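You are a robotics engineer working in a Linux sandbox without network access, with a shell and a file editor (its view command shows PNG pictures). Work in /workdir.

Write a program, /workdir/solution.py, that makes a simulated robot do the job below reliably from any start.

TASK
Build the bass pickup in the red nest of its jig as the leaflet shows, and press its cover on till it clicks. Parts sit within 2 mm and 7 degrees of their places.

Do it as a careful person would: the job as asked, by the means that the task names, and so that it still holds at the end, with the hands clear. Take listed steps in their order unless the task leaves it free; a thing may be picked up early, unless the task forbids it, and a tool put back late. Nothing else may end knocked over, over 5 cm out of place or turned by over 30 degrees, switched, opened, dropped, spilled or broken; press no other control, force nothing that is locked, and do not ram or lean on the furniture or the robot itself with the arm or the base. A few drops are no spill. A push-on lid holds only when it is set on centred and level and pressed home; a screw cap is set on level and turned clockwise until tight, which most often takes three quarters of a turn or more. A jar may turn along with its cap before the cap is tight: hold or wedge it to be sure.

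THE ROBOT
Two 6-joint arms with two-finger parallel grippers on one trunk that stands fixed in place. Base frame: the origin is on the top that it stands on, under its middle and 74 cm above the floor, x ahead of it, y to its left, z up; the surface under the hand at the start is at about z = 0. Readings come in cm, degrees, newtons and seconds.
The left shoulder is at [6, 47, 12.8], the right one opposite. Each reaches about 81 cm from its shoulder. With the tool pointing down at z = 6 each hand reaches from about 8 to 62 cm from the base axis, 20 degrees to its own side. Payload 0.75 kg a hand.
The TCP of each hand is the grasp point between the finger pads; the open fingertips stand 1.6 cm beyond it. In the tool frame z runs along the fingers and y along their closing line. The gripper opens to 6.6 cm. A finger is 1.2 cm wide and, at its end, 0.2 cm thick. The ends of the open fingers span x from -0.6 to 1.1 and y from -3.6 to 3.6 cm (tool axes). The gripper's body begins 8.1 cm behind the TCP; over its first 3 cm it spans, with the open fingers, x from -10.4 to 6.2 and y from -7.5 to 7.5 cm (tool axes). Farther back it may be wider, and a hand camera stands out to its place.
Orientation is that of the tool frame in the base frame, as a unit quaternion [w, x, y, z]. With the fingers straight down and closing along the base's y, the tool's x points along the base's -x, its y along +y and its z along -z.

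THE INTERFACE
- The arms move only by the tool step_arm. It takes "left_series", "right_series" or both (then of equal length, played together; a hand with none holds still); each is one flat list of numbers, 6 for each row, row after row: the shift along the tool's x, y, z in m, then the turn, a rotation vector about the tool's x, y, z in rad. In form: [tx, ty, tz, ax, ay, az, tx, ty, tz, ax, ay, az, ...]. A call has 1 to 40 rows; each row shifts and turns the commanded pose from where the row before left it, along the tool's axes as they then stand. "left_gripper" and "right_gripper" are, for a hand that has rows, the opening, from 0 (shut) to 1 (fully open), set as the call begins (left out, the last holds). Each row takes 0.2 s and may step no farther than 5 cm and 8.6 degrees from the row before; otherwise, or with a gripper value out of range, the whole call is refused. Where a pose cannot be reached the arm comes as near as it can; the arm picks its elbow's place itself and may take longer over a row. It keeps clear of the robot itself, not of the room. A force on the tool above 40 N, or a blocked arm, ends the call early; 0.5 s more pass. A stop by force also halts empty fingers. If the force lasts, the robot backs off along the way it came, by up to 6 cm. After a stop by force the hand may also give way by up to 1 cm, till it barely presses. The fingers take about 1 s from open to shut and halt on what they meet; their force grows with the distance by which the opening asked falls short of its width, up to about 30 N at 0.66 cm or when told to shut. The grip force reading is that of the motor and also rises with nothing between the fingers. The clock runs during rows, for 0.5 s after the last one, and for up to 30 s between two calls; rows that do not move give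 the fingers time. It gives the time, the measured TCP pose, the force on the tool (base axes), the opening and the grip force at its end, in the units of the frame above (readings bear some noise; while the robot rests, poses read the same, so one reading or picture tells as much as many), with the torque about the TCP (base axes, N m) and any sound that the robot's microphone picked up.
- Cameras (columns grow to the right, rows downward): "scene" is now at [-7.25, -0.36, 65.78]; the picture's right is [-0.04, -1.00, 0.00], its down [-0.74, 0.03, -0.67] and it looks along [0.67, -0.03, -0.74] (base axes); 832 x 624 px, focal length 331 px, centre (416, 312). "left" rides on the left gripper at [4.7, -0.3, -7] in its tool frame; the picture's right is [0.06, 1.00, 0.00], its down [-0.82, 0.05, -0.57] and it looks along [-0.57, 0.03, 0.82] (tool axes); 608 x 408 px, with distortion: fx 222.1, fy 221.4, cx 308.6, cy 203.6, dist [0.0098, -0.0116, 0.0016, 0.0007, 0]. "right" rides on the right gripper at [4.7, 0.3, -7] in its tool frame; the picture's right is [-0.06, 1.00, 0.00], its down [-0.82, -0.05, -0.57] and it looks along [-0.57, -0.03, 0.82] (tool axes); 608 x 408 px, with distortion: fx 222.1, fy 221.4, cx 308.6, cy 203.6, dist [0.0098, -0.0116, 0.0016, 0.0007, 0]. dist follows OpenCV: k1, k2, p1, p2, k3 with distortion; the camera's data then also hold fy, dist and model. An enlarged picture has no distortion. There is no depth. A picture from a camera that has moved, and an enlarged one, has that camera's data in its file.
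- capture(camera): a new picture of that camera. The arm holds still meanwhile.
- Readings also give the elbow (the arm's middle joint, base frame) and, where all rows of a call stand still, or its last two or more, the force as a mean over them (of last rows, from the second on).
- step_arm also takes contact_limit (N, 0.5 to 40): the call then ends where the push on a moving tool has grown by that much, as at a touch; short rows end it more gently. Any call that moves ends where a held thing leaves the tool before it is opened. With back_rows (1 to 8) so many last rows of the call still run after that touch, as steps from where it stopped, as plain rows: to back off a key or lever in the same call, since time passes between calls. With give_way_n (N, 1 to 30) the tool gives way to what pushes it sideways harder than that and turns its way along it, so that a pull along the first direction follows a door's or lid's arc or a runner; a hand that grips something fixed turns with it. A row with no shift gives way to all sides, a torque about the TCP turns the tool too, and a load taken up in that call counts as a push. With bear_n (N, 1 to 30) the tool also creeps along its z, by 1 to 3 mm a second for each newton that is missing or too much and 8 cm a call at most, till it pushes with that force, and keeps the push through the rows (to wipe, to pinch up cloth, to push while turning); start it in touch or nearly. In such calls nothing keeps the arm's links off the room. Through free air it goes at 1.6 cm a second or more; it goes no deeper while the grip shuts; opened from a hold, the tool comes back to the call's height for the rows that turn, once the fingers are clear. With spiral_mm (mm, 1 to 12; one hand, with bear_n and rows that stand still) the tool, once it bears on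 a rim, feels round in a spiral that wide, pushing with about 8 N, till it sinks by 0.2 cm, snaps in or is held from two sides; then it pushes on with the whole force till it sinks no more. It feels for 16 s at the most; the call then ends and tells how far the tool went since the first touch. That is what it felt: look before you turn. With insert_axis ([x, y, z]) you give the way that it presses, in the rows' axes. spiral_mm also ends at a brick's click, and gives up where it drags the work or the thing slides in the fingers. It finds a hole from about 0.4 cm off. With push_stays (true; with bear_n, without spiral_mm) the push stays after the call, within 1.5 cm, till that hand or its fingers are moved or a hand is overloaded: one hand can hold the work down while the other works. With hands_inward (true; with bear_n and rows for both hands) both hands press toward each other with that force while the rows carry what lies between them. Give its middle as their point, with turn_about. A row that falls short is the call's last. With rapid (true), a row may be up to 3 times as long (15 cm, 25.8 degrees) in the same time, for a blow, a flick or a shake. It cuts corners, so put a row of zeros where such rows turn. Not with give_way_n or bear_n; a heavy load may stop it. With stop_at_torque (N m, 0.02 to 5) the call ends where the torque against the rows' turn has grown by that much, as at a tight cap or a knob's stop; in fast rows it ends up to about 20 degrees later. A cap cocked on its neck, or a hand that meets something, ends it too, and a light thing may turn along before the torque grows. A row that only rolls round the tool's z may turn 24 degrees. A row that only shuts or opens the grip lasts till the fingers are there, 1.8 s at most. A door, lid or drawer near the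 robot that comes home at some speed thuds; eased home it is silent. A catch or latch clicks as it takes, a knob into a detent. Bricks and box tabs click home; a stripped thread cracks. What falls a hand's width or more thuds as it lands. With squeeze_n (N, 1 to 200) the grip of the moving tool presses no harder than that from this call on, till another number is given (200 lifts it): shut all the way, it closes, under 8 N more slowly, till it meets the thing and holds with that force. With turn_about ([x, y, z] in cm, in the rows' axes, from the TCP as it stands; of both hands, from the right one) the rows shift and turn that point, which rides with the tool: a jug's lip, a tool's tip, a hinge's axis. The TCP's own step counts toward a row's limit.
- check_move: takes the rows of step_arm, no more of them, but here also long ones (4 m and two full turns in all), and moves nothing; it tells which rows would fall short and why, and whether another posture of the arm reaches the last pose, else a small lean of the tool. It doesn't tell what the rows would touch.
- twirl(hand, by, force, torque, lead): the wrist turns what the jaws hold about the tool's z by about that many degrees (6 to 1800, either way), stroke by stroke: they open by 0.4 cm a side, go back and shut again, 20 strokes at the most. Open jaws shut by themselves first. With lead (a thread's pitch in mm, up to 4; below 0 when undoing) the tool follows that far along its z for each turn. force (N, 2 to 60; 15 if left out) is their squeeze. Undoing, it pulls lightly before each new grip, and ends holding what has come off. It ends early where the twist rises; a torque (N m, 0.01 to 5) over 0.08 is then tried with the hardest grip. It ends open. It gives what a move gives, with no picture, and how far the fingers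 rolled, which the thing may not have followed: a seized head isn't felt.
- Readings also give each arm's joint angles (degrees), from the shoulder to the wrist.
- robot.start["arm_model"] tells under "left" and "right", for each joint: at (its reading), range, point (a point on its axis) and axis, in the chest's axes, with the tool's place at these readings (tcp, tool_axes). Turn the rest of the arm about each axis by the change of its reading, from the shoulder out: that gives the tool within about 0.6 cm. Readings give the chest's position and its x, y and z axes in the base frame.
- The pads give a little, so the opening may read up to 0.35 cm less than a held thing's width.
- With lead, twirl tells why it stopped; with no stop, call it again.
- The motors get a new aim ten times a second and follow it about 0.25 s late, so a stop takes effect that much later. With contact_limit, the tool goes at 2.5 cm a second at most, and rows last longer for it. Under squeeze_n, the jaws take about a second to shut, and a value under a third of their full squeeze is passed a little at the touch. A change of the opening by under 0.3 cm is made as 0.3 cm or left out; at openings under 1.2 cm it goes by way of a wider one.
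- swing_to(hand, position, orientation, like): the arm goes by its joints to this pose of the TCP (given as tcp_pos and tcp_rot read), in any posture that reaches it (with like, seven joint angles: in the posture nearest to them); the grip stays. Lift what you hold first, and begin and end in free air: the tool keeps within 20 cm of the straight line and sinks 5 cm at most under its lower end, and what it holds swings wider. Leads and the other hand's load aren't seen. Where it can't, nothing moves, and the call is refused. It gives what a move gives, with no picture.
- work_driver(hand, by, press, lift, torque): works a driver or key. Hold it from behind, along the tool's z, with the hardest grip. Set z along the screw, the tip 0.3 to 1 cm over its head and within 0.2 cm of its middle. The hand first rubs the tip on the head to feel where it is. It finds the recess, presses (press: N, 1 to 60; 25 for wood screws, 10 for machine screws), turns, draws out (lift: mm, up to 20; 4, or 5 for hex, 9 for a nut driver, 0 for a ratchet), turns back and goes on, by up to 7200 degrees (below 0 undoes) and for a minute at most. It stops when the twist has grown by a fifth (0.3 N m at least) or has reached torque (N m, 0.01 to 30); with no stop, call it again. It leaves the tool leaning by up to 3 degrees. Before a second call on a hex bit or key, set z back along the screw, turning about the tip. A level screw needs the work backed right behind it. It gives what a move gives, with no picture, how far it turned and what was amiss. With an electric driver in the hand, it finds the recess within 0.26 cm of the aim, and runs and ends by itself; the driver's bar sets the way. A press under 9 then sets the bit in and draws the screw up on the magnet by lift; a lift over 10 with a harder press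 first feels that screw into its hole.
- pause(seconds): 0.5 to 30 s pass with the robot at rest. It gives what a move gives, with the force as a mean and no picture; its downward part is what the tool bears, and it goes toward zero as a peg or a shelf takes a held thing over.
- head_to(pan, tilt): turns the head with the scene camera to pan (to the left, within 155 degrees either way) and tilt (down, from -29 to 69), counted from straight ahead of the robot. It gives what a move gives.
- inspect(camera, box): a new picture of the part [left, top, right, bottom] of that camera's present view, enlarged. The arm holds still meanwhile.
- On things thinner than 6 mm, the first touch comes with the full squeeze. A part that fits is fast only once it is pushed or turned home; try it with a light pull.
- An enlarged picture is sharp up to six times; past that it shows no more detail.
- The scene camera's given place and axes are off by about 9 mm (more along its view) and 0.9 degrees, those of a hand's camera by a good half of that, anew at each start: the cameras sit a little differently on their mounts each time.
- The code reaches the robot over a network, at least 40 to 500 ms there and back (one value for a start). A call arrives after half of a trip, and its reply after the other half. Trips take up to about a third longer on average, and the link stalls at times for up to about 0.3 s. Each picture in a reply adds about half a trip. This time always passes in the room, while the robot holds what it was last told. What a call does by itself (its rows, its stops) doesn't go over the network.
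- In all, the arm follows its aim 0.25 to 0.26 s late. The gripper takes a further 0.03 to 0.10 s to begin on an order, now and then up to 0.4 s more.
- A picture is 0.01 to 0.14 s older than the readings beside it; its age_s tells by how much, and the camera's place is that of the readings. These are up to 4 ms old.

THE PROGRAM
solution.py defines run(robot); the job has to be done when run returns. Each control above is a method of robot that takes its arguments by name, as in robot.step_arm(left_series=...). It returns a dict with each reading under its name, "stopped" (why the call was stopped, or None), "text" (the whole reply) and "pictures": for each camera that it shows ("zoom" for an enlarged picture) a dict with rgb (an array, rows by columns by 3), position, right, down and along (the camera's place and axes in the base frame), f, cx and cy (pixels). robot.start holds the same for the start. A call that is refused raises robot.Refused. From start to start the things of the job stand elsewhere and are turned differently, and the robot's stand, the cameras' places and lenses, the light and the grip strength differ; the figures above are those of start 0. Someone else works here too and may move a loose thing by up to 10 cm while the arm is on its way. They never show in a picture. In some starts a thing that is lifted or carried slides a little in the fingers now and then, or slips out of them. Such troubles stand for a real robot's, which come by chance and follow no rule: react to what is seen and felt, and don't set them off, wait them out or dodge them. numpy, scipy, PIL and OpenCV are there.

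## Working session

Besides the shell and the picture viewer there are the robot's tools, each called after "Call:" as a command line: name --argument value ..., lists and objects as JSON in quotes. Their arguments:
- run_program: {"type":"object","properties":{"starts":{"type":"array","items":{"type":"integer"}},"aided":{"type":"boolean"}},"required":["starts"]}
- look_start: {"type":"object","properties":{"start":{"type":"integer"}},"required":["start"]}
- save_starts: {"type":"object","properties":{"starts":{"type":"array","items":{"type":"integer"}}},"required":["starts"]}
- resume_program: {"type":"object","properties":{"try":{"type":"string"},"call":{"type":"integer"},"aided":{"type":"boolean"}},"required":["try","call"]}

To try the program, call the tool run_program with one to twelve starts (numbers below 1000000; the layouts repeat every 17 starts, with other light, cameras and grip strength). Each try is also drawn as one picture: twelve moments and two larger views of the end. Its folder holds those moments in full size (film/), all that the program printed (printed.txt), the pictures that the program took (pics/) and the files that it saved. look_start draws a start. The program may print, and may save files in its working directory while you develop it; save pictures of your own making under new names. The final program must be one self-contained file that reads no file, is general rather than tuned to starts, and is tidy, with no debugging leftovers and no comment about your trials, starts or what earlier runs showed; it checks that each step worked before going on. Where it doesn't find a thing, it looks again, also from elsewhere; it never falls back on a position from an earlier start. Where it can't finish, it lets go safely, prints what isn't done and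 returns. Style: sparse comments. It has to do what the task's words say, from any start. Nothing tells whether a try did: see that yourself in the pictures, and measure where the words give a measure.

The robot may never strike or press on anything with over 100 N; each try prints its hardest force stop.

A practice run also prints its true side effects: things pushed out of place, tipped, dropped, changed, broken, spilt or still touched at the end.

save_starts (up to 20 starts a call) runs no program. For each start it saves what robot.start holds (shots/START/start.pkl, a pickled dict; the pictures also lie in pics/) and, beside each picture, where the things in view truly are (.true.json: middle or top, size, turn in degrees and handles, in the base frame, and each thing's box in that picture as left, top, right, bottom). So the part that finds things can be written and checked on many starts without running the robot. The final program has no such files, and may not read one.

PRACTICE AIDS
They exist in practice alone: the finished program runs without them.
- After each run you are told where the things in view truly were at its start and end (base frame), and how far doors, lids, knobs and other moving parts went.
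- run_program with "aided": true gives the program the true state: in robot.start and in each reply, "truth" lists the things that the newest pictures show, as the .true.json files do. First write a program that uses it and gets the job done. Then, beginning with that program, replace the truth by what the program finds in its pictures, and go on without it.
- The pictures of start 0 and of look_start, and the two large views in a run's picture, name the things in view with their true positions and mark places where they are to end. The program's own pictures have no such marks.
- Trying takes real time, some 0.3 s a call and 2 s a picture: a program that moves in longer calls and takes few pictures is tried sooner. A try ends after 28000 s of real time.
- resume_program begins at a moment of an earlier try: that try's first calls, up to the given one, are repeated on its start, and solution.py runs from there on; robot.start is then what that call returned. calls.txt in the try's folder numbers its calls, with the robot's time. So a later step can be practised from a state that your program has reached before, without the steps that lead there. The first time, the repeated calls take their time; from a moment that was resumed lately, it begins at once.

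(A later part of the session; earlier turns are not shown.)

```bash
cd /workdir && cat src/k_job.py
```

```text
# ---------------------------------------------------------------- the job

EASY, DETOUR = 4.0, 2.5
MOST_ROUNDS, MOST_SETBACKS = 70, 5
SLIDE, BUMP = np.array([[0.1, 0.03, 0.3, 0.6, 7.0, 0.6], [0.02, 0, 0.07, 0.1, 1.0, 0.1]]) * [1, 1, 1, DEG, DEG, DEG]
PRESSES = ((18, 0), (24, 0), (29, 0), (27, 2.5), (27, -2.5), (33, 0))


class Job(Bench):
    """Picks the parts up and puts them in their seats."""

    def __init__(self, robot):
        super().__init__(robot)
        self.carried, self.at_jig = None, False

    def loose(self):
        return [thing for thing in self.things if thing.shape not in (RACK, REST)]

    def free_ends(self, shape, room):
        """Poses on free spots of the table from which the jig is easy to reach, with their costs."""
        rim = np.vstack([circle(r).samples(0.8)[0] for r in (0.3, shape.size[0] / 4, shape.size[0] / 2 + 0.5)])
        shoulder, spots = self.nearest_arm(self.jig.T).chain.shoulder, []
        for x, y in itertools.product(np.arange(15, 44, 1.5), np.arange(-27, 31, 1.5)):
            P = np.c_[rim + [x, y], np.full(len(rim), 0.1)]
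            if (free := room.distance(P)) > 0.4 and not self.survey.crowded(P).any():
                spots.append((3 * np.exp(-free / 1.2) + max(0, norm(shoulder[:2] - [x, y]) - 51) / 2, x, y))
        chosen = []
        for cost, x, y in sorted(spots):
            if all(np.hypot(x - a, y - b) > 5 for _, a, b in chosen):
                chosen.append((cost, x, y))
        return [(cost, flat(x, y, 0, yaw)) for cost, x, y in chosen[:12] for yaw in np.arange(12) * np.pi / 6]

    def seat_move(self, parts, seat):
        ends = [(0, T) for T in likenesses(seat.shape, self.jig.T @ seat.place())]
        return best_move(self.arms, {part: self.room(part) for part in parts}, ends, seat)

    def relay(self, parts, bound=30.0):
        """The cheapest move of one of some parts to a free spot."""
        best = None
        for part in parts:
            room = self.room(part)
            move = best_move(self.arms, {part: room}, self.free_ends(part.shape, room), None, best.cost if best else bound)
            best = move or best
        return best

    def next_move(self):
        """The move that fills the next seat, or one that clears the way for it."""
        seat = self.vacant()[0]
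        parts = [part for part in self.loose() if part.shape is seat.shape]
        if not parts:
            raise Trouble(f"no {seat.shape.name} is to be seen")
        on_jig = [part for part in self.loose() if JIG.solids[0][0].distance(carry(inv(self.jig.T), part.T[:3, 3])[:2]) < 0]
        in_way = [part for part in on_jig if part not in parts]
        if in_way:
            move = self.relay(in_way) or self.relay([part for part in self.loose() if touching(part, in_way)])
        else:
            parts = on_jig or parts
            move = self.seat_move(parts, seat)
            if move is None or move.cost > EASY:
                near = [part for part in self.loose() if touching(part, parts) and not part.relayed]
                move = self.relay(near, move.cost - DETOUR if move else 30) or move
        if move is None:
            raise Trouble(f"there is no way to get the {seat.shape.name} to its place")
        return move

    def take(self, move):
        """Picks a part up. Tells False if a closer look calls for a new plan."""
        arm, part, G = move.arm, move.part, move.turn @ move.G
        self.travel(arm, at_height(part.T @ G, part.T[2, 3] + 5.5), opening=move.opening)
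        if (T := self.find(arm, part)) is None:
            return False
        near = [(part.shape, T)] + neighbours(self.placed(part), T @ G, 1.5)
        top = max(corners(shape, U)[:, 2].max() for shape, U in near)
        rise = top + 0.5 - carry(T @ G, finger_points(move.opening))[:, 2].min()
        way = UP - (T @ G)[2, 1] * (T @ G)[:3, 1]
        arm.go(lifted(T @ G, rise, way))
        if (T := self.sight(arm, part)) is None:
            raise Trouble(f"the {part.shape.name} is not where it was")
        self.failures.append(T @ G)
        arm.trim(lifted(T @ G, rise, way), limits(0.09, 0.3, 1.0, 1.0), tries=5)
        arm.sink(T @ G, stride=0.7, way=way)
        arm.trim(T @ G, limits(0.11, 0.07, 1.6, 1.2), tries=5)
        trace(" at grasp", gap(arm.hand(), T @ G) * [10, 10, 10, 57, 57, 57])  #DEV
        if abs(gap(arm.hand(), T @ G)[2]) > 0.17:
            raise Trouble(f"the fingers do not get down beside the {part.shape.name}")
        self.carried = move
        self.things.remove(part)
        # Closing centres and squares the part; along the fingers it stays as it lay.
        move.held = move.taken = nudge(move.held, gap(inv(arm.hand()) @ T @ move.turn, move.held) * [1, 0, 1, 0, 1, 0])
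        before = arm.hand()
        arm.grip(0, SQUEEZES.get(part.shape, 15))
        move.play = np.hypot(move.play, gap(inv(before) @ arm.hand(), HERE) * [0.7, 0, 0.7, 0, 0.7, 0])
        trace(" gripped", arm.width, arm.reply[arm.side + "_grasp_force"], gap(arm.hand(), T @ G) * [10, 10, 10, 57, 57, 57])  #DEV
        if not move.width - 0.35 < arm.width < move.width + (0.6 if part.shape is BASE else 0.25):
            self.let_go(move)
            raise Trouble(f"the {part.shape.name} is not in the fingers")
        arm.go(lifted(arm.hand(), 1.0))
        self.failures.pop()
        return True

    def in_hand(self, move, view):
        """Measures how the part sits in the fingers, where it may have slid. Tells whether it shows."""
        H = move.arm.hand()
        about_pads = lever((H @ move.taken)[:3, 3] - carry(H, 0.4 * UP)) @ both(H)
        doubts = [about_pads @ np.diag(play ** 2) @ about_pads.T for play in (move.play, np.hypot(move.play, SLIDE))]
        doubts[1] = doubts[1] + spread(0, 0.35, 0, 0)
        firm, slid = (locate(view, [(move.shape, HERE)], H @ move.taken, doubt) for doubt in doubts)
        rise = (carry(slid.T @ move.G, 0.4 * UP) - carry(firm.T @ move.G, 0.4 * UP))[2]
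        has_slid = slid.score > firm.score + 0.12 and slid.count > 0.8 * firm.count and rise < 0.15
        fit, hold = (slid if has_slid else firm), np.linalg.inv(doubts[int(has_slid)])
        # One picture tells little of how far away the part is.
        depth = np.r_[middle_of(move.shape, fit.T) - view.camera[:3, 3], 0, 0, 0] * 0.025 / move.shape.size[1]
        pitch = np.r_[0, 0, 0, H[:3, 1]] * 1.5 * DEG
        info, pull = fit.softened(np.outer(depth, depth) + np.outer(pitch, pitch))
        T = nudge(fit.T, np.linalg.solve(info + hold, pull + hold @ gap(H @ move.taken, fit.T)))
        trace("  in hand", firm.score, firm.count, gap(inv(H) @ T, move.taken) * [10, 10, 10, 57, 57, 57], "|", slid.score, slid.count, (gap(inv(H) @ slid.T, move.taken) * [10, 10, 10, 57, 57, 57])[[0, 2, 4]], "SLID" * int(has_slid), true_near(middle_of(move.shape, T)))  #DEV
        note("fit", shape=move.shape.name, T=fit.T, prior=H @ move.taken, doubt=doubts[0], camera=view.camera, others=[], score=fit.score)  #DEV
        if fit.score < 0.4 or not move.arm.holds():
            return False
        move.held = inv(H) @ T
        if has_slid:
            move.taken, move.play = move.held, np.hypot(move.play, 2 * BUMP)
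        return True

    def let_go(self, move):
        move.arm.grip(loose_by(max(move.width, move.arm.width)))
        self.carried = None
        move.arm.go(lifted(move.arm.hand(), 0.6), lifted(move.arm.hand(), 3.5), pace=1.0)

    def set_down(self, move):
        arm, shape = move.arm, move.shape
        self.travel(arm, lifted(move.end, 2.5) @ inv(move.held), corners(shape, move.held))
        self.in_hand(move, arm.look(corners(shape, arm.hand() @ move.held)))
        arm.go(lifted(move.end, 0.7) @ inv(move.held))
        left = arm.sink(lifted(move.end, -0.4), move.held)
        trace(" set down", left - 0.4)  #DEV
        if left > 0.85 and len(self.failures) < 20:
            self.failures += [arm.hand()] * 4
            raise Trouble("something lies on the free spot")
        T = arm.hand() @ move.held
        self.let_go(move)
        self.things.append(Thing(shape, flat(*T[:2, 3], 0, yaw_of(T)), spread(0.2, 0.04, 0.7, 2), relayed=True))

    def unload(self):
        """Sets down on the table what a hand still holds."""
        if (move := self.carried) is not None:
            move.arm.go(lifted(move.arm.hand(), 1.0))
            if move.arm.holds():
                room = self.room()
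                _, end, _ = cheapest(move.arm, self.free_ends(move.shape, room), move.G, 40,
                                     lambda H: room.cost(H, loose_by(move.width)), np.inf)
                move.end = move.part.T @ move.turn if end is None else end
                self.set_down(move)
            else:
                self.carried, self.lost_at = None, move.arm.hand()

    def line_up(self, move):
        """Looks at a held part over its seat, and gives the pose to which it has to go."""
        arm, seat = move.arm, move.seat
        view = arm.look(np.vstack([corners(BASE, self.jig.T @ flat(0, 0, NEST_FLOOR)), corners(seat.shape, arm.hand() @ move.held)]))
        if not self.in_hand(move, view):
            raise Trouble(f"the {seat.shape.name} does not sit in the fingers")
        return self.follow(arm, view, seat, [(seat.shape, arm.hand() @ move.held)]) @ seat.place()

    def insert(self, move):
        """Lowers a part lightly into its seat, and tries again where it meets the rim."""
        arm, seat, shape = move.arm, move.seat, move.shape
        turn = yaw_of(inv(self.jig.T @ seat.place()) @ move.end)
        turn = flat(0, 0, 0, turn if shape is POLE else np.pi * round(turn / np.pi))
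        tolerance = limits(0.06, 0.15, 1.2, 10) if shape is POLE else limits(0.045, 0.15, 0.6, 0.3)
        self.travel(arm, lifted(self.jig.T @ seat.place() @ turn, seat.entry + 1.2) @ inv(move.held), corners(shape, move.held))
        T = self.line_up(move) @ turn
        self.failures.append(move.end @ move.G)
        for _ in range(9):
            arm.go(lifted(T, seat.entry + 0.28) @ inv(move.held))
            T = self.line_up(move) @ turn
            cost, drop = self.room().cost(lifted(T, 0.08) @ inv(move.held), loose_by(move.width), seat.drops)
            if cost + arm.strain(T @ inv(move.held), 0) == np.inf:
                raise Trouble(f"the {shape.name} has slid too far in the fingers")
            drop = drop and min(drop + 0.08, seat.drops[-1])
            arm.trim(lifted(T, seat.entry + 0.2), tolerance, move.held, 5)
            left = arm.sink(lifted(T, drop), move.held)
            trace(" sunk", shape.name, left, drop, gap(arm.hand() @ move.held, T) * [10, 10, 10, 57, 57, 57])  #DEV
            if left + drop < seat.entry - 0.14 and left < (0.65 if shape is COVER else 0.2):
                self.failures.pop()
                return self.let_go(move)
            move.play = np.hypot(move.play, BUMP)
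        raise Trouble(f"the {shape.name} does not go in")

    def press(self, T, shape, force, along=0.0):
        """Presses with the shut fingers on a part at T."""
        top = T @ pose((along, 0, shape.size[2]))
        arm = self.nearest_arm(top)
        H = square_to(arm, top, 0)
        self.travel(arm, lifted(H, 2.5), opening=0)
        arm.go(lifted(H, 1.2))
        arm.trim(lifted(H, 1.2), limits(0.1, 0.3, 2, 3))
        left = arm.sink(lifted(H, -0.2)) - 0.2
        trace(" touch at", left)  #DEV
        if left < 0.5:
            arm.push(force)
        arm.go(lifted(arm.hand(), 0.8), lifted(H, 2.5))
        if not -0.15 < left < 0.5:
            raise Trouble(f"the {shape.name} is not at the height where it should be pressed")

    def press_cover(self, seat):
        for force, along in PRESSES:
            if not any(arm.heard_click for arm in self.arms):
                self.press(self.jig.T @ seat.place(), COVER, force, along)
        if not any(arm.heard_click for arm in self.arms):
            raise Trouble("the cover does not click")
        self.record(seat, seat.place())

    def see_home(self, arm, seat):
        """Looks from the side at a part that was let go of, and gives it a light push if it has stuck on its way."""
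        for pushed in (False, True):
            view = self.side_view(arm)
            fit = self.check(view, self.follow(arm, view, seat, [(seat.shape, self.jig.T @ seat.place())]), seat)
            if seat.found is not None:
                return
            off = gap(fit.T, self.jig.T @ seat.place())
            if pushed or fit.score < 0.6 or not 0.1 < off[2] < seat.entry - 0.2 or norm(off[:2]) > 0.12:
                raise Trouble(f"the {seat.shape.name} is not in its place")
            self.press(fit.T, seat.shape, 8)

    def make(self, move):
        if move.seat is None:
            return self.set_down(move)
        self.at_jig = True
        for arm in self.arms:
            arm.heard_click = False
        self.insert(move)
        if move.shape is COVER:
            self.press_cover(move.seat)
        else:
            self.see_home(move.arm, move.seat)
        self.at_jig = False

    def recover(self):
        """Sets down what a hand still holds, and finds out afresh where everything is."""
        self.unload()
        astray = self.review() if self.at_jig else []
        self.at_jig = False
        self.take_stock(astray)

    def build(self):
        """Works move by move till the job is done, or till setbacks follow each other for too long."""
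        setbacks, stale, trouble = 0, True, None
        for _ in range(MOST_ROUNDS):
            if not self.vacant() or setbacks >= MOST_SETBACKS:
                break
            before = len(self.vacant())
            try:
                if stale:
                    self.recover()
                    stale = False
                move = self.next_move()
                trace("MOVE" if move.seat else "RELAY", move.shape.name, move.arm.side, move.cost, move.part.T[:3, 3].round(1), move.end[:2, 3].round(1), "G", (gap(move.G, HERE) * [1, 1, 1, 57, 57, 57])[[0, 2, 4, 5]].round(1), move.opening)  #DEV
                if self.take(move):
                    self.make(move)
                else:
                    setbacks += 0.5
            except (Trouble, self.robot.Refused) as error:
                trace("TROUBLE", error, level=0)  #DEV
                setbacks, stale, trouble = setbacks + 1, True, error
            if len(self.vacant()) < before:
                setbacks = 0
        return trouble

    def withdraw(self):
        for action in (self.unload, *(functools.partial(self.park, arm) for arm in self.arms)):
            try:
                action()
            except (Trouble, self.robot.Refused) as trouble:
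                print("While withdrawing:", trouble)


def touching(part, others):
    """Whether a part is one of some others, or within a finger's room of one."""
    P = carry(part.T, part.shape.P[::4])
    return any(other.shape.distance(carry(inv(other.T), P)).min() < 1.5 for other in others)


def run(robot):
    job = Job(robot)
    trouble = job.build()
    job.withdraw()
    if job.vacant():
        print("Not done:", ", ".join(seat.shape.name for seat in job.vacant()), "- at last,", trouble)
    else:
        print("The pickup is built, and its cover has clicked home.")
```

```bash
cd /workdir && cat src/j_bench.py
```

```text
# ---------------------------------------------------------------- keeping track of the table

CARRY_HEIGHT = 6.3
LOOKOUTS = ((22, 14, 180), (22, -14, 180), (39, 22, 180), (39, -22, 180), (32, 4, 90), (32, -4, -90), (30, 28, 90), (30, -28, -90))
COIL_FLOOR = GROOVE_FLOOR + BAR_HEIGHT
SNUG = spread(0.045, 0.01, 0.1, 0.5)


class Seat:
    """Where a part belongs on its carrier, from how high above that the way is tight, and how far it may slide in
    by itself. Once the part is there, found is its pose on the jig."""

    def __init__(self, shape, carrier, U, entry, slide=0.0):
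        self.shape, self.carrier, self.ideal, self.entry = shape, carrier, U, entry
        self.drops = np.arange(0, slide + 0.01, 0.05)
        self.found = None

    def place(self):
        return self.ideal if self.carrier is None else self.carrier.found @ self.ideal

    def rests_on(self, other):
        return self is other or self.carrier is not None and self.carrier.rests_on(other)


def leaflet():
    """The seats, step by step."""
    base = Seat(BASE, None, flat(0, 0, NEST_FLOOR), NEST_TOP - NEST_FLOOR)
    bars = [Seat(shape, base, flat(0, y, GROOVE_FLOOR), BASE_TOP - GROOVE_FLOOR)
            for shape, y in ((MAGNET, 0), (SPACER, SIDE_GROOVE), (SPACER, -SIDE_GROOVE))]
    coils = [Seat(COIL, base, flat(0, ROW * y, COIL_FLOOR), PIN_TOP - COIL_FLOOR, 0.5) for y in SIDES]
    depth = COIL_FLOOR + COIL_HEIGHT - BASE_TOP
    poles = [Seat(POLE, coil, flat(x, 0, BASE_TOP - COIL_FLOOR), depth, 1.2) for coil in coils for x in HOLES]
    return [[base], bars[:1], bars[1:], coils, poles, [Seat(COVER, base, flat(0, 0, FLANGE), 2.25)]]


def corners(shape, T):
    return carry(T, shape.size * np.array(list(itertools.product((-0.5, 0.5), (-0.5, 0.5), (0, 1)))))


def at_height(H, z):
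    return lifted(H, max(0, z - H[2, 3]))


def facing(arm, T):
    """The turn of a hand over T that leaves its wrist untwisted."""
    x, y, _ = arm.chain.shoulder - T[:3, 3]
    return np.arctan2(y, x)


def square_to(arm, T, turn):
    """An upright hand at T, turned by this or the opposite angle against it."""
    return flat(*T[:3, 3], facing(arm, T) + wrap(yaw_of(T) + turn - facing(arm, T), np.pi))


class Bench:
    """What the robot knows of the table, and its ways of looking at it."""

    def __init__(self, robot):
        self.robot, self.head = robot, Head()
        self.arms = [Arm(robot, side) for side in ("left", "right")]
        self.steps = leaflet()
        self.jig = self.rig = self.survey = self.given = self.lost_at = None
        self.things, self.failures, self.phantoms, self.calibrated = [], [], [], []

    def seated(self):
        return [seat for step in self.steps for seat in step if seat.found is not None]

    def vacant(self):
        return [seat for step in self.steps for seat in step if seat.found is None]

    def next_seats(self):
        """The vacant seats of the step that is due."""
        return [seat for seat in self.vacant() if any(seat in step and self.vacant()[0] in step for step in self.steps)]

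    def missing(self, shape):
        wanted = [RACK, REST] + [seat.shape for seat in self.vacant()]
        return wanted.count(shape) - sum(thing.shape is shape for thing in self.things)

    def lost(self):
        return [shape for shape in (BASE, MAGNET, SPACER, COIL, POLE, COVER) if self.missing(shape) > 0]

    def built(self, J, but=None):
        return [(JIG, J)] + [(seat.shape, J @ seat.found) for seat in self.seated() if seat is not but]

    def placed(self, but=None):
        return self.built(self.jig.T) + [(thing.shape, thing.T) for thing in self.things if thing is not but]

    def room(self, but=None):
        return Room(self.placed(but), self.survey, self.arms, self.failures)

    def nearest_arm(self, T):
        return min(self.arms, key=lambda arm: norm(arm.chain.shoulder - T[:3, 3]))

    def park(self, arm):
        side = np.sign(arm.chain.shoulder[1])
        H = flat(28 if side > 0 else 22, 50 * side, 22, np.pi)
        if norm(arm.hand()[:3, 3] - H[:3, 3]) > 6:
            hub = flat(27, 30 * side, 20, np.pi)
            arm.go(at_height(arm.hand(), 12), *([hub] if side * arm.hand()[1, 3] < 25 else []), H, pace=4.5)

    def travel(self, arm, goal, load=np.zeros((0, 3)), opening=None):
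        """Takes a hand over the things to a pose above them, as low as the way is clear."""
        for other in self.arms:
            if other is not arm:
                self.park(other)
        room, start, options = self.room(), arm.hand(), []
        for height, via_hub in itertools.product((CARRY_HEIGHT, 9.5, 13), (False, True)):
            goals = [at_height(start, height), at_height(goal, height), goal]
            if via_hub:
                goals[1:1] = [pose((27, 0.35 * arm.chain.shoulder[1], height), H[:3, :3]) for H in (start, goal)]
            cost = 0.1 * height + 0.5 * via_hub
            if cost < min([c for c, _ in options], default=np.inf):
                path = arm.route(goals[:-1])[len(arm.route(goals[:1])) - 1:]
                options.append((cost + max(room.passage(arm.hand(q), arm.width, load) for q in path), goals))
        cost, goals = min(options, key=lambda option: option[0])
        trace(" travel", cost, len(goals), goals[0][2, 3], level=2)  #DEV
        arm.go(*goals, pace=2.5 if len(load) else 4.0, opening=opening)

    def measure_fingers(self, arm):
        """Finds where the camera sits on the hand, from the fingers at two openings."""
        T, doubt = HERE, arm.doubt[6:12, 6:12]
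        for opening in (WIDEST / 2, WIDEST):
            arm.grip(opening)
            picture = self.robot.inspect(camera=arm.side, box=[194, 130, 424, 284])["pictures"]["zoom"]
            fit = locate(View(picture, arm.mount), [(finger_shape(arm.width), HERE)], T, doubt, tries=6)
            trace("fingers", arm.side, fit.score, gap(fit.T, HERE) * [1, 1, 1, 57, 57, 57])  #DEV
            T, doubt = fit.T, np.linalg.inv(np.linalg.inv(doubt) + fit.info)
        arm.mount, arm.doubt[6:12, 6:12] = inv(T) @ arm.mount, doubt + spread(0.02, 0.02, 0.1, 0.1)

    def calibrate(self, arm):
        """Looks at the jig from several postures, which tells the errors of the arm's readings."""
        out, seen = (self.jig.T[:3, 3] - arm.chain.shoulder)[:2], 0
        for turn, height, lean in ((0, 13, 0), (55, 10, 0), (0, 8, -20), (-55, 10, 0), (-20, 7, 12), (20, 7, 0)):
            H = flat(*self.jig.T[:2, 3], height, facing(arm, self.jig.T) + turn * DEG) @ pose(R=about_y(-lean * DEG))
            H[:2, 3] += H[:2, 0] * height * np.tan((14 - lean) * DEG) - unit(out) * max(0, norm(out) - 58)
            arm.go(at_height(arm.hand(), height), H, pace=4.5)
            seen += self.sight(arm, self.jig) is not None
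        trace("errors", arm.side, arm.errors[:6] * 57)  #DEV
        self.park(arm)
        if seen < 3:
            raise Trouble(f"the {arm.side} hand's camera does not show the jig")
        self.calibrated.append(arm)

    def overview(self):
        """A sharp picture of the whole table."""
        self.robot.head_to(pan=0, tilt=60)
        lens, tiles = self.robot.start["pictures"]["scene"], []
        size = np.array(lens["rgb"].shape[1::-1])
        for middle in itertools.product((-0.52, -0.05, 0.42), (-0.2, 0.17)):
            box = [np.clip(size / 2 + lens["f"] * (middle + side * np.array([0.297, 0.223])), 0, size) for side in SIDES]
            tiles.append(self.robot.inspect(camera="scene", box=np.ravel(box).astype(int).tolist())["pictures"]["zoom"])
        self.given = camera_pose(tiles[0])
        self.survey = Survey(mosaic(tiles), self.head.camera(self.given))

    def find_jig(self):
        fit = self.survey.jig()
        if fit is None or fit.score < 0.4:
            raise Trouble("the jig is not to be seen")
        self.jig = Thing(JIG, flat(*fit.T[:2, 3], 0, yaw_of(fit.T)), spread(5, 0.02, 0.05, 30))
        self.rig.add(self.head, self.given, self.survey, self.jig, fit)

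    def is_phantom(self, shape, T):
        """Whether close looks have twice found no such thing there."""
        return sum(other is shape and norm(middle_of(shape, T) - middle) < 1.5 for other, middle in self.phantoms) > 1

    def find_parts(self, eye, state, survey):
        """Adds to the things those that are missing and that a wide view shows."""
        survey.camera = eye.camera(state)
        for shape, T in self.placed():
            survey.strike(shape, T)
        survey.strike_big()
        sightings = []
        for shape in (RACK, BASE, COVER, COIL, REST, MAGNET, SPACER, POLE):
            if (count := self.missing(shape)) > 0:
                others, most = self.placed(), count + sum(other is shape for other, _ in self.phantoms) // 2
                fits = survey.poles(most, others, 0.5) if shape is POLE else survey.parts(shape, most, others, 0.5)
                for fit in [fit for fit in fits if not self.is_phantom(shape, fit.T)][:count]:
                    self.things.append(resting(shape, fit.T, others, 0.35))
                    sightings.append((self.things[-1], fit))
                trace("found", shape.name, len(fits), "of", count, *[np.r_[fit.T[:3, 3], fit.score].round(1) for fit in fits])  #DEV
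        for thing, fit in sightings:
            self.rig.add(eye, state, survey, thing, fit)
        survey.camera = eye.camera(state)

    def search(self, x, y, height, yaw):
        """Looks for missing parts with a hand's camera, from high over a spot."""
        arm = self.nearest_arm(flat(x, y))
        self.travel(arm, flat(x, y, height, yaw), opening=WIDEST)
        size = np.array(arm.lens["rgb"].shape[1::-1])
        boxes = [np.r_[size * low, size * np.add(low, 0.42)] for low in itertools.product((0.1, 0.48), (0, 0.38))]
        tiles = [self.robot.inspect(camera=arm.side, box=box.astype(int).tolist())["pictures"]["zoom"] for box in boxes]
        note("tiles", side=arm.side, camera=arm.camera(arm.q), hulls=arm.finger_hulls(), placed=[(s.name, U) for s, U in self.placed()], lost=[s.name for s in self.lost()])  #DEV
        survey = Survey(mosaic(tiles), arm.camera(arm.q), arm.finger_hulls())
        self.find_parts(arm, arm.q, survey)
        for shape in self.lost():
            fit = survey.rummage(shape, self.placed(), lambda spot: not self.survey.in_leaflet(spot[None])[0])
            if fit is not None and not self.is_phantom(shape, fit.T):
                self.things.append(resting(shape, fit.T, self.placed(), 0.2))
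                self.accept(arm, self.things[-1], survey, fit)

    def lookouts(self):
        """Poses to search from: over where a part left the hand, over the jig, and all over the table."""
        spots = [T for T in (self.lost_at, self.jig.T) if T is not None]
        near = [(*T[:2, 3], 14, facing(self.nearest_arm(T), T) + turn * DEG) for T in spots for turn in (45, -45)]
        far = [(x, y, 20, yaw * DEG) for x, y, yaw in LOOKOUTS]
        return near + far if self.seated() or self.lost_at is not None else far + near

    def take_stock(self, sure):
        """Takes the hands out of the way and finds anew all things but those that are sure."""
        for arm in self.arms:
            self.park(arm)
        if self.rig is None:
            for arm in self.arms:
                self.measure_fingers(arm)
            self.rig = Rig([self.head, *self.arms])
        self.overview()
        if self.jig is None:
            self.find_jig()
        for arm in self.arms:
            if arm not in self.calibrated:
                self.calibrate(arm)
        known, self.things = self.things, sure
        self.find_parts(self.head, self.given, self.survey)
        for old in known:
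            same = [new for new in self.things if new.shape is old.shape and norm(middle_of(old.shape, new.T) - middle_of(old.shape, old.T)) < 1]
            if same:
                same[0].relayed = old.relayed
            elif self.missing(old.shape) > 0:
                self.things.append(old)
        for lookout in self.lookouts():
            if self.lost():
                self.search(*lookout)
        self.phantoms, self.lost_at = [] if self.lost() else self.phantoms, None

    def fit(self, arm, thing, view, doubt, others=()):
        near = [(shape, U) for shape, U in neighbours(self.placed(thing), thing.T, thing.shape.size[0] / 2 + 2)
                if U is not thing.T]
        fit = locate(view, [(thing.shape, HERE)], thing.T, self.rig.doubt(arm, arm.q, thing) + doubt, [*near, *others])
        trace(" sight", thing.shape.name, fit.score, fit.count, fit.surprise, gap(fit.T, thing.T) * [10, 10, 10, 57, 57, 57])  #DEV
        note("fit", shape=thing.shape.name, T=fit.T, prior=thing.T, doubt=self.rig.doubt(arm, arm.q, thing) + doubt, camera=view.camera, others=[(s.name, U) for s, U in near + list(others)], score=fit.score)  #DEV
        return fit

    def accept(self, arm, thing, view, fit):
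        T = self.rig.add(arm, arm.q, view, thing, fit)
        view.camera = arm.camera(arm.q)
        return T

    def sight(self, arm, thing, view=None, others=(), least=0.45):
        """Measures a thing with a hand's camera, and gives its pose as it is from the arm's present posture."""
        if view is None:
            off = np.sqrt(np.linalg.eigvalsh(self.rig.doubt(arm, arm.q, thing)[:3, :3])[-1])
            away = norm(thing.T[:3, 3] - arm.camera(arm.q)[:3, 3])
            view = arm.look(corners(thing.shape, thing.T), 15 + 2.5 * off / away * arm.lens["f"])
        fit = self.fit(arm, thing, view, 0, others)
        return self.accept(arm, thing, view, fit) if fit.score > least else None

    def find(self, arm, part):
        """Measures a part from above. If it lies otherwise than was thought, notes it anew and gives no pose."""
        shape, view = part.shape, arm.look(corners(part.shape, part.T), 35)
        fit = self.fit(arm, part, view, 0)
        rivals = [self.fit(arm, part, view, spread(0.5, 0.45, 4, 5))]
        self.things.remove(part)
        if fit.score < 0.68:
            rivals += [self.fit(arm, Thing(shape, T, spread(0.5, 0.06, 1, 12)), view, 0)
                       for T in lies(shape, flat(*foot_of(shape, part.T), yaw_of(part.T)), view)]
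        best = max(rivals, key=lambda rival: rival.score)
        if max(fit.score, best.score) < 0.47:
            self.phantoms.append((shape, middle_of(shape, part.T)))
            raise Trouble(f"the {shape.name} is not where it was")
        as_thought = fit.score > best.score - 0.1
        self.things.append(part if as_thought else resting(shape, best.T, self.placed(), 0.2))
        T = self.accept(arm, self.things[-1], view, fit if as_thought else best)
        return T if as_thought else None

    def side_view(self, arm, height=CARRY_HEIGHT):
        """A slanting picture of the work from its long side."""
        H = square_to(arm, self.jig.T, np.pi / 2) @ pose((6, 0, height))
        self.travel(arm, H, opening=WIDEST)
        return arm.look(corners(JIG, self.jig.T), 0)

    def measure(self, view, J, seat, doubt, others=()):
        """Fits a part that is in or near its seat, given the jig's pose."""
        prior = J @ (seat.place() if seat.found is None else seat.found)
        fit = locate(view, [(seat.shape, HERE)], prior, doubt, [*self.built(J, seat), *others])
        trace("  measure", seat.shape.name, fit.score, fit.count, fit.surprise, gap(inv(J) @ fit.T, seat.place()) * [10, 10, 10, 57, 57, 57])  #DEV
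        note("fit", shape=seat.shape.name, T=fit.T, prior=prior, doubt=doubt, camera=view.camera, others=[(s.name, U) for s, U in [*self.built(J, seat), *others]], score=fit.score)  #DEV
        return fit

    def check(self, view, J, seat):
        """Notes a seat as filled if its part shows in it, all the way down. Gives the best fit of the part there."""
        snug, free = (self.measure(view, J, seat, doubt) for doubt in (SNUG, spread(0.15, 0.15 + seat.entry / 3, 3, 2)))
        through = shine_through(view, seat.shape, snug.T, self.built(J))
        rise = (corners(seat.shape, inv(J) @ free.T) - corners(seat.shape, seat.place()))[:, 2].max()
        if snug.score > max(0.52, 0.42 + through / 2) and (rise < 0.15 or snug.score > free.score - 0.03):
            self.record(seat, inv(J) @ snug.T)
        trace("CHECK", seat.shape.name, seat.found is not None, snug.score, through, free.score, rise, true_near(middle_of(seat.shape, J @ seat.place())))  #DEV
        return free

    def review(self):
        """After a setback at the jig, sees which of the seats that are due are filled. Gives parts that lie astray there."""
        arm, astray = self.nearest_arm(self.jig.T), []
        self.park(arm)
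        view = self.side_view(arm, 9)
        J = self.follow(arm, view)
        for seat in self.next_seats():
            fit, built = self.check(view, J, seat), self.built(J)
            if seat.shape is COVER:
                seat.found = None
            shown = fit.score - shine_through(view, seat.shape, fit.T, built) / 2
            if seat.found is None and shown > 0.55 and sunk_in(seat.shape, fit.T, built) < 0.15 and not astray:
                astray.append(Thing(seat.shape, fit.T, spread(0.1, 0.15, 2, 2)))
        return astray

    def record(self, seat, U):
        """Notes a seated part's pose on the jig; what it carries shifts along with it."""
        U = flat(*U[:2, 3], seat.place()[2, 3], yaw_of(U))
        if seat.found is not None:
            change = U @ inv(seat.found)
            for other in self.seated():
                if other.rests_on(seat):
                    other.found = change @ other.found
        seat.found = U

    def follow(self, arm, view, seat=None, extra=()):
        """Measures the jig, and the parts that carry a seat, which have some play. Gives the jig's pose."""
        J = self.sight(arm, self.jig, view, extra, 0.4)
        J = self.jig.T if J is None else J
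        for other in self.seated():
            if seat is not None and seat.carrier is not None and seat.carrier.rests_on(other):
                fit = self.measure(view, J, other, SNUG, extra)
                if fit.score > 0.45 and fit.count > 40:
                    self.record(other, inv(J) @ fit.T)
        return J


def resting(shape, T, others, slack):
    """A thing seen at T, which most likely lies flat on the table or on a fixture."""
    k = np.abs(T[2, :3]).argmax()
    middle, foot = middle_of(shape, T), foot_of(shape, T)[2]
    floors = [0] + [other.solids[0][1] for other, U in neighbours(others, T, 0.3) if other in (JIG, RACK)]
    floor = min(floors, key=lambda z: abs(z - foot))
    if abs(T[2, k]) < np.cos(2.5 * DEG) or abs(floor - foot) > slack:
        return Thing(shape, T, spread(5, 0.3, 4, 30))
    R = rot(np.cross(T[:3, k] * np.sign(T[2, k]), UP)) @ T[:3, :3]
    T = pose(np.r_[middle[:2], floor + shape.size[k] / 2] - R[:, 2] * shape.size[2] / 2, R)
    return Thing(shape, T, spread(5, 0.04, 0.7, 1 if shape is POLE and k == 2 else 30))
```

Call:
run_program --starts '[1,5,9,8]' --aided true

```text
start 1: the program ran to its end; ended at 1156 s after 523 calls; force stops 1, the hardest at 40 N; side effects: none; picture: runs/018_start1/film.png
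truly, at the start (base frame, cm): pickup base plate middle [39.4, 7.3, 1.8], turned 140.0 degrees; bar magnet middle [37.4, 12.6, 0.5], turned 142.0 degrees; maple spacer middle [36.6, -26.0, 0.5], turned -18.0 degrees; wound coil middle [8.4, 0.7, 0.6], turned -80.0 degrees; maple spacer middle [14.4, -9.5, 0.5], turned -34.0 degrees; wound coil middle [34.0, 25.8, 0.6], turned 65.0 degrees; pole piece middle [22.4, 4.2, 1.1], turned -27.0 degrees; pole piece middle [23.5, -10.5, 1.1], turned 57.0 degrees; pole piece middle [16.2, -15.6, 1.1], turned -89.0 degrees; pole piece middle [15.2, -0.4, 1.1], turned 10.0 degrees; pole piece middle [45.3, -3.4, 1.1], turned 73.0 degrees; pole piece middle [29.6, -34.5, 1.1], turned 98.0 degrees; pole piece middle [48.0, -21.6, 1.1], turned -85.0 degrees; pole piece middle [30.2, -13.0, 1.1], turned -99.0 degrees; pickup cover middle [45.7, -14.2, 1.2], turned -90.0 degrees; end block middle [41.9, -41.0, 3.3], turned -10.0 degrees
truly, at the end (base frame, cm): pickup base plate middle [33.9, -2.0, 2.3], turned 90.0 degrees; bar magnet middle [33.9, -2.0, 2.1], turned -90.0 degrees; maple spacer middle [35.9, -2.0, 2.1], turned -90.0 degrees; wound coil middle [32.7, -2.1, 3.1], turned -90.0 degrees; maple spacer middle [31.9, -2.0, 2.1], turned -90.0 degrees; wound coil middle [35.1, -2.0, 3.1], turned -90.0 degrees; pole piece middle [35.1, -1.1, 3.0], turned -64.0 degrees; pole piece middle [35.1, -4.9, 3.0], turned 13.0 degrees; pole piece middle [32.7, -4.9, 3.0], turned 76.0 degrees; pole piece middle [35.1, -3.0, 3.0], turned 116.0 degrees; pole piece middle [30.2, -13.0, 1.1], turned -99.0 degrees; pickup cover middle [45.7, -14.2, 1.2], turned -90.0 degrees; flat brace middle [27.9, -46.0, 1.1], turned 0.0 degrees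; transverse bar middle [30.4, -50.7, 0.8], turned 0.0 degrees; long finger brace middle [24.4, -41.5, 0.6], turned 0.0 degrees; lower cross brace middle [34.9, -55.0, 0.8], turned 0.0 degrees
TROUBLE the pole piece is not in the fingers
TROUBLE the arm fell short
TROUBLE the pole piece is not where it was
TROUBLE the pole piece is not where it was
TROUBLE the pole piece is not where it was
TROUBLE stopped in row 20 (right hand): the force on the tool passed its limit at 40 N (the readings are from after the stop); the commanded pose is now the measured one
Not done: pole piece, cover - at last, stopped in row 20 (right hand): the force on the tool passed its limit at 40 N (the readings are from after the stop); the commanded pose is now the measured one
calls 524 real 1243s cpu 106s

start 5: the program ran to its end; ended at 291 s after 147 calls; force stops 0; side effects: none; picture: runs/018_start5/film.png
truly, at the start (base frame, cm): pickup base plate middle [19.0, 29.8, 1.0], turned -34.0 degrees; bar magnet middle [19.5, 13.7, 0.5], turned -146.0 degrees; maple spacer middle [28.0, -30.4, 0.5], turned -87.0 degrees; wound coil middle [35.3, 20.0, 0.6], turned 174.0 degrees; maple spacer middle [16.5, -13.6, 0.5], turned -5.0 degrees; wound coil middle [32.1, 27.7, 0.6], turned -45.0 degrees; pole piece middle [14.4, 1.3, 1.1], turned -140.0 degrees; pole piece middle [45.7, -6.0, 1.1], turned 175.0 degrees; pole piece middle [22.1, -6.5, 1.1], turned -116.0 degrees; pole piece middle [26.1, 2.2, 1.1], turned -125.0 degrees; pole piece middle [43.0, 8.2, 1.1], turned 28.0 degrees; pole piece middle [18.0, -7.2, 1.1], turned 47.0 degrees; pole piece middle [41.7, 14.2, 1.1], turned 40.0 degrees; pole piece middle [28.0, 6.5, 0.5], turned 90.0 degrees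; pickup cover middle [14.7, -28.5, 1.2], turned 51.0 degrees; neck block middle [44.4, -43.5, 2.9], turned 0.0 degrees
truly, at the end (base frame, cm): pickup base plate middle [33.9, 3.0, 2.4], turned -90.0 degrees; bar magnet middle [21.8, 5.9, 0.6], turned -101.0 degrees; maple spacer middle [28.0, -30.4, 0.5], turned -87.0 degrees; wound coil middle [35.3, 20.0, 0.6], turned 174.0 degrees; maple spacer middle [16.5, -13.6, 0.5], turned -5.0 degrees; wound coil middle [32.1, 27.7, 0.6], turned -45.0 degrees; pole piece middle [14.4, 1.3, 1.1], turned -140.0 degrees; pole piece middle [45.7, -6.0, 1.1], turned 175.0 degrees; pole piece middle [22.1, -6.5, 1.1], turned -116.0 degrees; pole piece middle [26.1, 2.2, 1.1], turned -125.0 degrees; pole piece middle [43.0, 8.2, 1.1], turned 28.0 degrees; pole piece middle [18.0, -7.2, 1.1], turned 47.0 degrees; pole piece middle [41.7, 14.2, 1.1], turned 40.0 degrees; pole piece middle [28.0, 6.5, 0.5], turned 90.0 degrees; pickup cover middle [14.7, -28.5, 1.2], turned 51.0 degrees; transverse bar middle [30.4, -45.7, 0.8], turned 0.0 degrees
TROUBLE stopped in row 25 (left hand): the held thing left the tool; the commanded pose is now the measured one
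TROUBLE the magnet is not where it was
TROUBLE stopped in row 7 (left hand): the held thing left the tool; the commanded pose is now the measured one
TROUBLE there is no way to get the magnet to its place
TROUBLE there is no way to get the magnet to its place
TROUBLE there is no way to get the magnet to its place
Not done: magnet, spacer, spacer, coil, coil, pole piece, pole piece, pole piece, pole piece, pole piece, pole piece, pole piece, pole piece, cover - at last, there is no way to get the magnet to its place
calls 148 real 325s cpu 59s

start 9: the program ran to its end; ended at 1047 s after 472 calls; force stops 0; side effects: none; picture: runs/018_start9/film.png
truly, at the start (base frame, cm): pickup base plate middle [24.6, 19.9, 1.4], turned 0.0 degrees; bar magnet middle [46.0, 12.2, 0.5], turned 66.0 degrees; maple spacer middle [22.0, -4.0, 0.5], turned 85.0 degrees; wound coil middle [12.5, -5.2, 0.6], turned 131.0 degrees; maple spacer middle [39.4, -31.3, 0.5], turned 78.0 degrees; wound coil middle [40.3, 21.2, 0.6], turned 159.0 degrees; pole piece middle [29.0, -31.6, 1.1], turned 8.0 degrees; pole piece middle [33.2, -13.6, 1.1], turned -66.0 degrees; pole piece middle [46.1, -8.4, 1.1], turned -35.0 degrees; pole piece middle [35.3, 8.5, 1.1], turned -42.0 degrees; pole piece middle [42.8, -6.7, 1.1], turned -36.0 degrees; pole piece middle [21.5, 3.6, 1.1], turned -12.0 degrees; pole piece middle [21.1, -22.1, 1.1], turned 125.0 degrees; pole piece middle [14.4, -13.3, 1.1], turned 84.0 degrees; pickup cover middle [42.1, -21.4, 1.2], turned -109.0 degrees; leaflet middle [61.9, 7.0, 13.3], turned -92.0 degrees
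truly, at the end (base frame, cm): pickup base plate middle [33.9, -2.0, 2.4], turned 90.0 degrees; bar magnet middle [33.9, -1.9, 2.1], turned 90.0 degrees; wound coil middle [35.1, -1.9, 3.2], turned 90.0 degrees; maple spacer middle [31.9, -2.0, 2.1], turned 90.0 degrees; wound coil middle [32.7, -1.9, 3.2], turned -90.0 degrees; pole piece middle [35.1, 0.9, 3.1], turned -39.0 degrees; pole piece middle [32.7, -2.9, 3.0], turned -12.0 degrees; pole piece middle [32.7, 1.0, 3.0], turned -16.0 degrees; pole piece middle [35.1, -1.0, 3.1], turned -136.0 degrees; pole piece middle [32.7, -1.0, 3.0], turned -63.0 degrees; pole piece middle [35.1, -2.9, 3.1], turned -58.0 degrees; pole piece middle [32.7, -4.8, 3.0], turned 129.0 degrees; pole piece middle [35.1, -4.8, 3.1], turned -107.0 degrees; pickup cover middle [33.9, -2.0, 2.9], turned -90.0 degrees; flat brace middle [27.9, -46.0, 1.1], turned 0.0 degrees; transverse bar middle [30.4, -50.7, 0.8], turned 0.0 degrees
The pickup is built, and its cover has clicked home.
calls 473 real 1076s cpu 39s

start 8: the program ran to its end; ended at 295 s after 128 calls; force stops 0; side effects: none; picture: runs/018_start8/film.png
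truly, at the start (base frame, cm): pickup base plate middle [18.1, 19.8, 1.0], turned 172.0 degrees; bar magnet middle [19.1, 42.2, 0.5], turned 69.0 degrees; maple spacer middle [43.5, 30.0, 0.5], turned -73.0 degrees; wound coil middle [15.8, 2.8, 0.6], turned 75.0 degrees; maple spacer middle [39.4, 20.3, 0.5], turned -18.0 degrees; wound coil middle [33.7, 41.4, 0.6], turned -147.0 degrees; pole piece middle [34.0, 23.2, 1.1], turned -59.0 degrees; pole piece middle [37.5, -15.4, 1.1], turned 22.0 degrees; pole piece middle [33.0, -3.4, 1.1], turned -153.0 degrees; pole piece middle [56.5, -14.1, 1.1], turned -8.0 degrees; pole piece middle [19.1, 10.8, 1.1], turned 135.0 degrees; pole piece middle [44.5, -4.7, 1.1], turned 20.0 degrees; pole piece middle [26.2, 10.2, 1.1], turned -113.0 degrees; pole piece middle [40.4, 4.0, 1.1], turned -112.0 degrees; pickup cover middle [13.6, -10.0, 1.2], turned 135.0 degrees; long finger brace middle [24.4, -26.5, 0.6], turned 0.0 degrees
truly, at the end (base frame, cm): pickup base plate middle [33.9, 13.0, 2.4], turned 90.0 degrees; bar magnet middle [19.1, 42.2, 0.5], turned 69.0 degrees; maple spacer middle [43.5, 30.0, 0.5], turned -73.0 degrees; wound coil middle [15.8, 2.8, 0.6], turned 75.0 degrees; maple spacer middle [39.4, 20.3, 0.5], turned -18.0 degrees; wound coil middle [33.7, 41.4, 0.6], turned -147.0 degrees; pole piece middle [34.0, 23.2, 1.1], turned -59.0 degrees; pole piece middle [37.5, -15.4, 1.1], turned 22.0 degrees; pole piece middle [33.0, -3.4, 1.1], turned -153.0 degrees; pole piece middle [56.5, -14.1, 1.1], turned -8.0 degrees; pole piece middle [19.1, 10.8, 1.1], turned 135.0 degrees; pole piece middle [44.5, -4.7, 1.1], turned 20.0 degrees; pole piece middle [26.2, 10.2, 1.1], turned -113.0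 degrees; pole piece middle [40.4, 4.0, 1.1], turned -112.0 degrees; pickup cover middle [13.6, -10.0, 1.2], turned 135.0 degrees; lower cross brace middle [34.9, -40.0, 0.8], turned 0.0 degrees
TROUBLE the arm fell short
TROUBLE the arm fell short
TROUBLE the arm fell short
TROUBLE the arm fell short
TROUBLE the arm fell short
Not done: magnet, spacer, spacer, coil, coil, pole piece, pole piece, pole piece, pole piece, pole piece, pole piece, pole piece, pole piece, cover - at last, the arm fell short
calls 129 real 310s cpu 55s
```

```bash
cd /workdir && ls runs/018_start8 && grep -v "^  \|^ sight" runs/018_start8/trace.txt | cut -c1-220 | head -80
```

```text
calls.txt
film
film.png
log.pkl
p0000_left.jpg
p0000_right.jpg
p0000_scene.jpg
p0006_zoom.jpg
p0008_zoom.jpg
p0010_zoom.jpg
p0012_zoom.jpg
p0014_zoom.jpg
p0015_zoom.jpg
p0016_zoom.jpg
p0017_zoom.jpg
p0018_zoom.jpg
p0019_zoom.jpg
p0021_zoom.jpg
p0023_zoom.jpg
p0025_zoom.jpg
p0027_zoom.jpg
p0029_zoom.jpg
p0031_zoom.jpg
p0034_zoom.jpg
p0036_zoom.jpg
p0038_zoom.jpg
p0040_zoom.jpg
p0042_zoom.jpg
p0044_zoom.jpg
p0047_zoom.jpg
p0049_zoom.jpg
p0062_zoom.jpg
p0064_zoom.jpg
p0077_zoom.jpg
p0082_zoom.jpg
p0083_zoom.jpg
p0084_zoom.jpg
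p0085_zoom.jpg
p0086_zoom.jpg
p0087_zoom.jpg
p0089_zoom.jpg
p0094_zoom.jpg
p0095_zoom.jpg
p0096_zoom.jpg
p0097_zoom.jpg
p0098_zoom.jpg
p0099_zoom.jpg
p0101_zoom.jpg
p0106_zoom.jpg
p0107_zoom.jpg
p0108_zoom.jpg
p0109_zoom.jpg
p0110_zoom.jpg
p0111_zoom.jpg
p0113_zoom.jpg
p0118_zoom.jpg
p0119_zoom.jpg
p0120_zoom.jpg
p0121_zoom.jpg
p0122_zoom.jpg
p0123_zoom.jpg
p0125_zoom.jpg
pics
printed.txt
solution.py
trace.txt
 100 found rack 1 of 1 [27.5 -6.5 -0.   0.8]
 100 found cover 1 of 1 [ 13.3 -10.    0.1   0.9]
 100 found coil 2 of 2 [15.6  2.8 -0.   0.9] [33.8 41.5 -0.2  0.9]
 100 found rest 1 of 1 [25.2 29.5 -0.1  0.6]
 100 found magnet 1 of 1 [19.  42.1  0.   0.9]
 100 found spacer 2 of 2 [43.5 30.1 -0.1  0.8] [39.4 20.3 -0.   0.8]
 100 found pole piece 8 of 8 [ 56.3 -14.1   0.    0.7] [44.4 -4.7  0.   0.7] [32.8 -3.4 -0.   0.7] [ 37.3 -15.4   0.    0.7] [33.9 23.2  0.   0.7] [40.3  4.   0.   0.7] [18.9 10.8  0.   0.6] [26.  10.2 -0.   0.6]
 100 MOVE magnet left 4.88 [19.  42.2  0. ] [33.8 13. ] G [ -0.9   0.7 -34.8   0. ] 2.19
 100  travel 0.95 3 21.81
 102  sight magnet 0.87 143 0.36 [-0.11  0.17 -0.4   0.08  0.07  0.05]
 102  sight magnet 0.90 140 0.33 [-0.39  0.26 -0.55 -0.55 -2.16  0.02]
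 103 short [ 0.07 -5.25 -1.24  1.13  5.44 -2.56]
 103 TROUBLE the arm fell short
 112 found rack 1 of 1 [27.5 -6.5 -0.   0.8]
 112 found cover 1 of 1 [ 13.3 -10.    0.1   0.9]
 112 found coil 2 of 2 [15.6  2.8 -0.   0.9] [33.8 41.5 -0.1  0.9]
 112 found rest 1 of 1 [25.3 29.5 -0.1  0.6]
 112 found magnet 1 of 1 [19.  42.1  0.   0.9]
 112 found spacer 2 of 2 [43.5 30.1 -0.1  0.8] [39.4 20.3 -0.   0.8]
 112 found pole piece 8 of 8 [ 56.4 -14.2   0.    0.7] [32.8 -3.4 -0.   0.7] [44.4 -4.7  0.   0.7] [ 37.3 -15.4   0.    0.7] [33.9 23.2  0.   0.7] [40.3  4.   0.   0.7] [18.9 10.8  0.   0.6] [26.  10.2  0.   0.6]
 112 MOVE magnet left 4.89 [19.  42.2  0. ] [33.8 13. ] G [ -0.9   0.7 -34.8   0. ] 2.19
 112  travel 0.95 3 21.97
 114  sight magnet 0.88 143 0.53 [ 0.07 -0.28 -0.23  0.07  0.08  0.11]
 114  sight magnet 0.91 141 0.32 [-0.22 -0.19 -0.25 -0.6  -2.18  0.1 ]
 115 short [ 0.26 -3.69 -1.01  0.89  3.84 -1.76]
 115 TROUBLE the arm fell short
 124 found rack 1 of 1 [27.5 -6.5 -0.   0.8]
 124 found cover 1 of 1 [ 13.3 -10.    0.1   0.9]
 124 found coil 2 of 2 [15.6  2.8 -0.1  0.9] [33.8 41.5 -0.1  0.9]
 124 found rest 1 of 1 [25.2 29.5 -0.1  0.6]
 124 found magnet 1 of 1 [19.  42.1  0.1  0.9]
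 124 found spacer 2 of 2 [43.5 30.1 -0.1  0.8] [39.4 20.3 -0.1  0.8]
 124 found pole piece 8 of 8 [ 56.4 -14.2   0.    0.7] [32.8 -3.4 -0.   0.7] [44.4 -4.7  0.   0.7] [ 37.3 -15.4   0.    0.7] [40.3  4.   0.   0.7] [33.9 23.2  0.   0.7] [18.9 10.8  0.   0.6] [26.  10.2  0.   0.6]
 124 MOVE magnet left 4.87 [19.  42.2  0. ] [33.8 13. ] G [ -0.9   0.7 -34.8   0. ] 2.19
 124  travel 0.95 3 22.08
 126  sight magnet 0.87 143 0.11 [ 0.19 -0.01  0.04  0.    0.04 -0.02]
 126  sight magnet 0.90 140 0.31 [-0.12  0.03 -0.41 -1.12 -1.92 -0.03]
 127 short [-0.05 -5.5  -1.59  1.44  6.15 -3.31]
 127 TROUBLE the arm fell short
```

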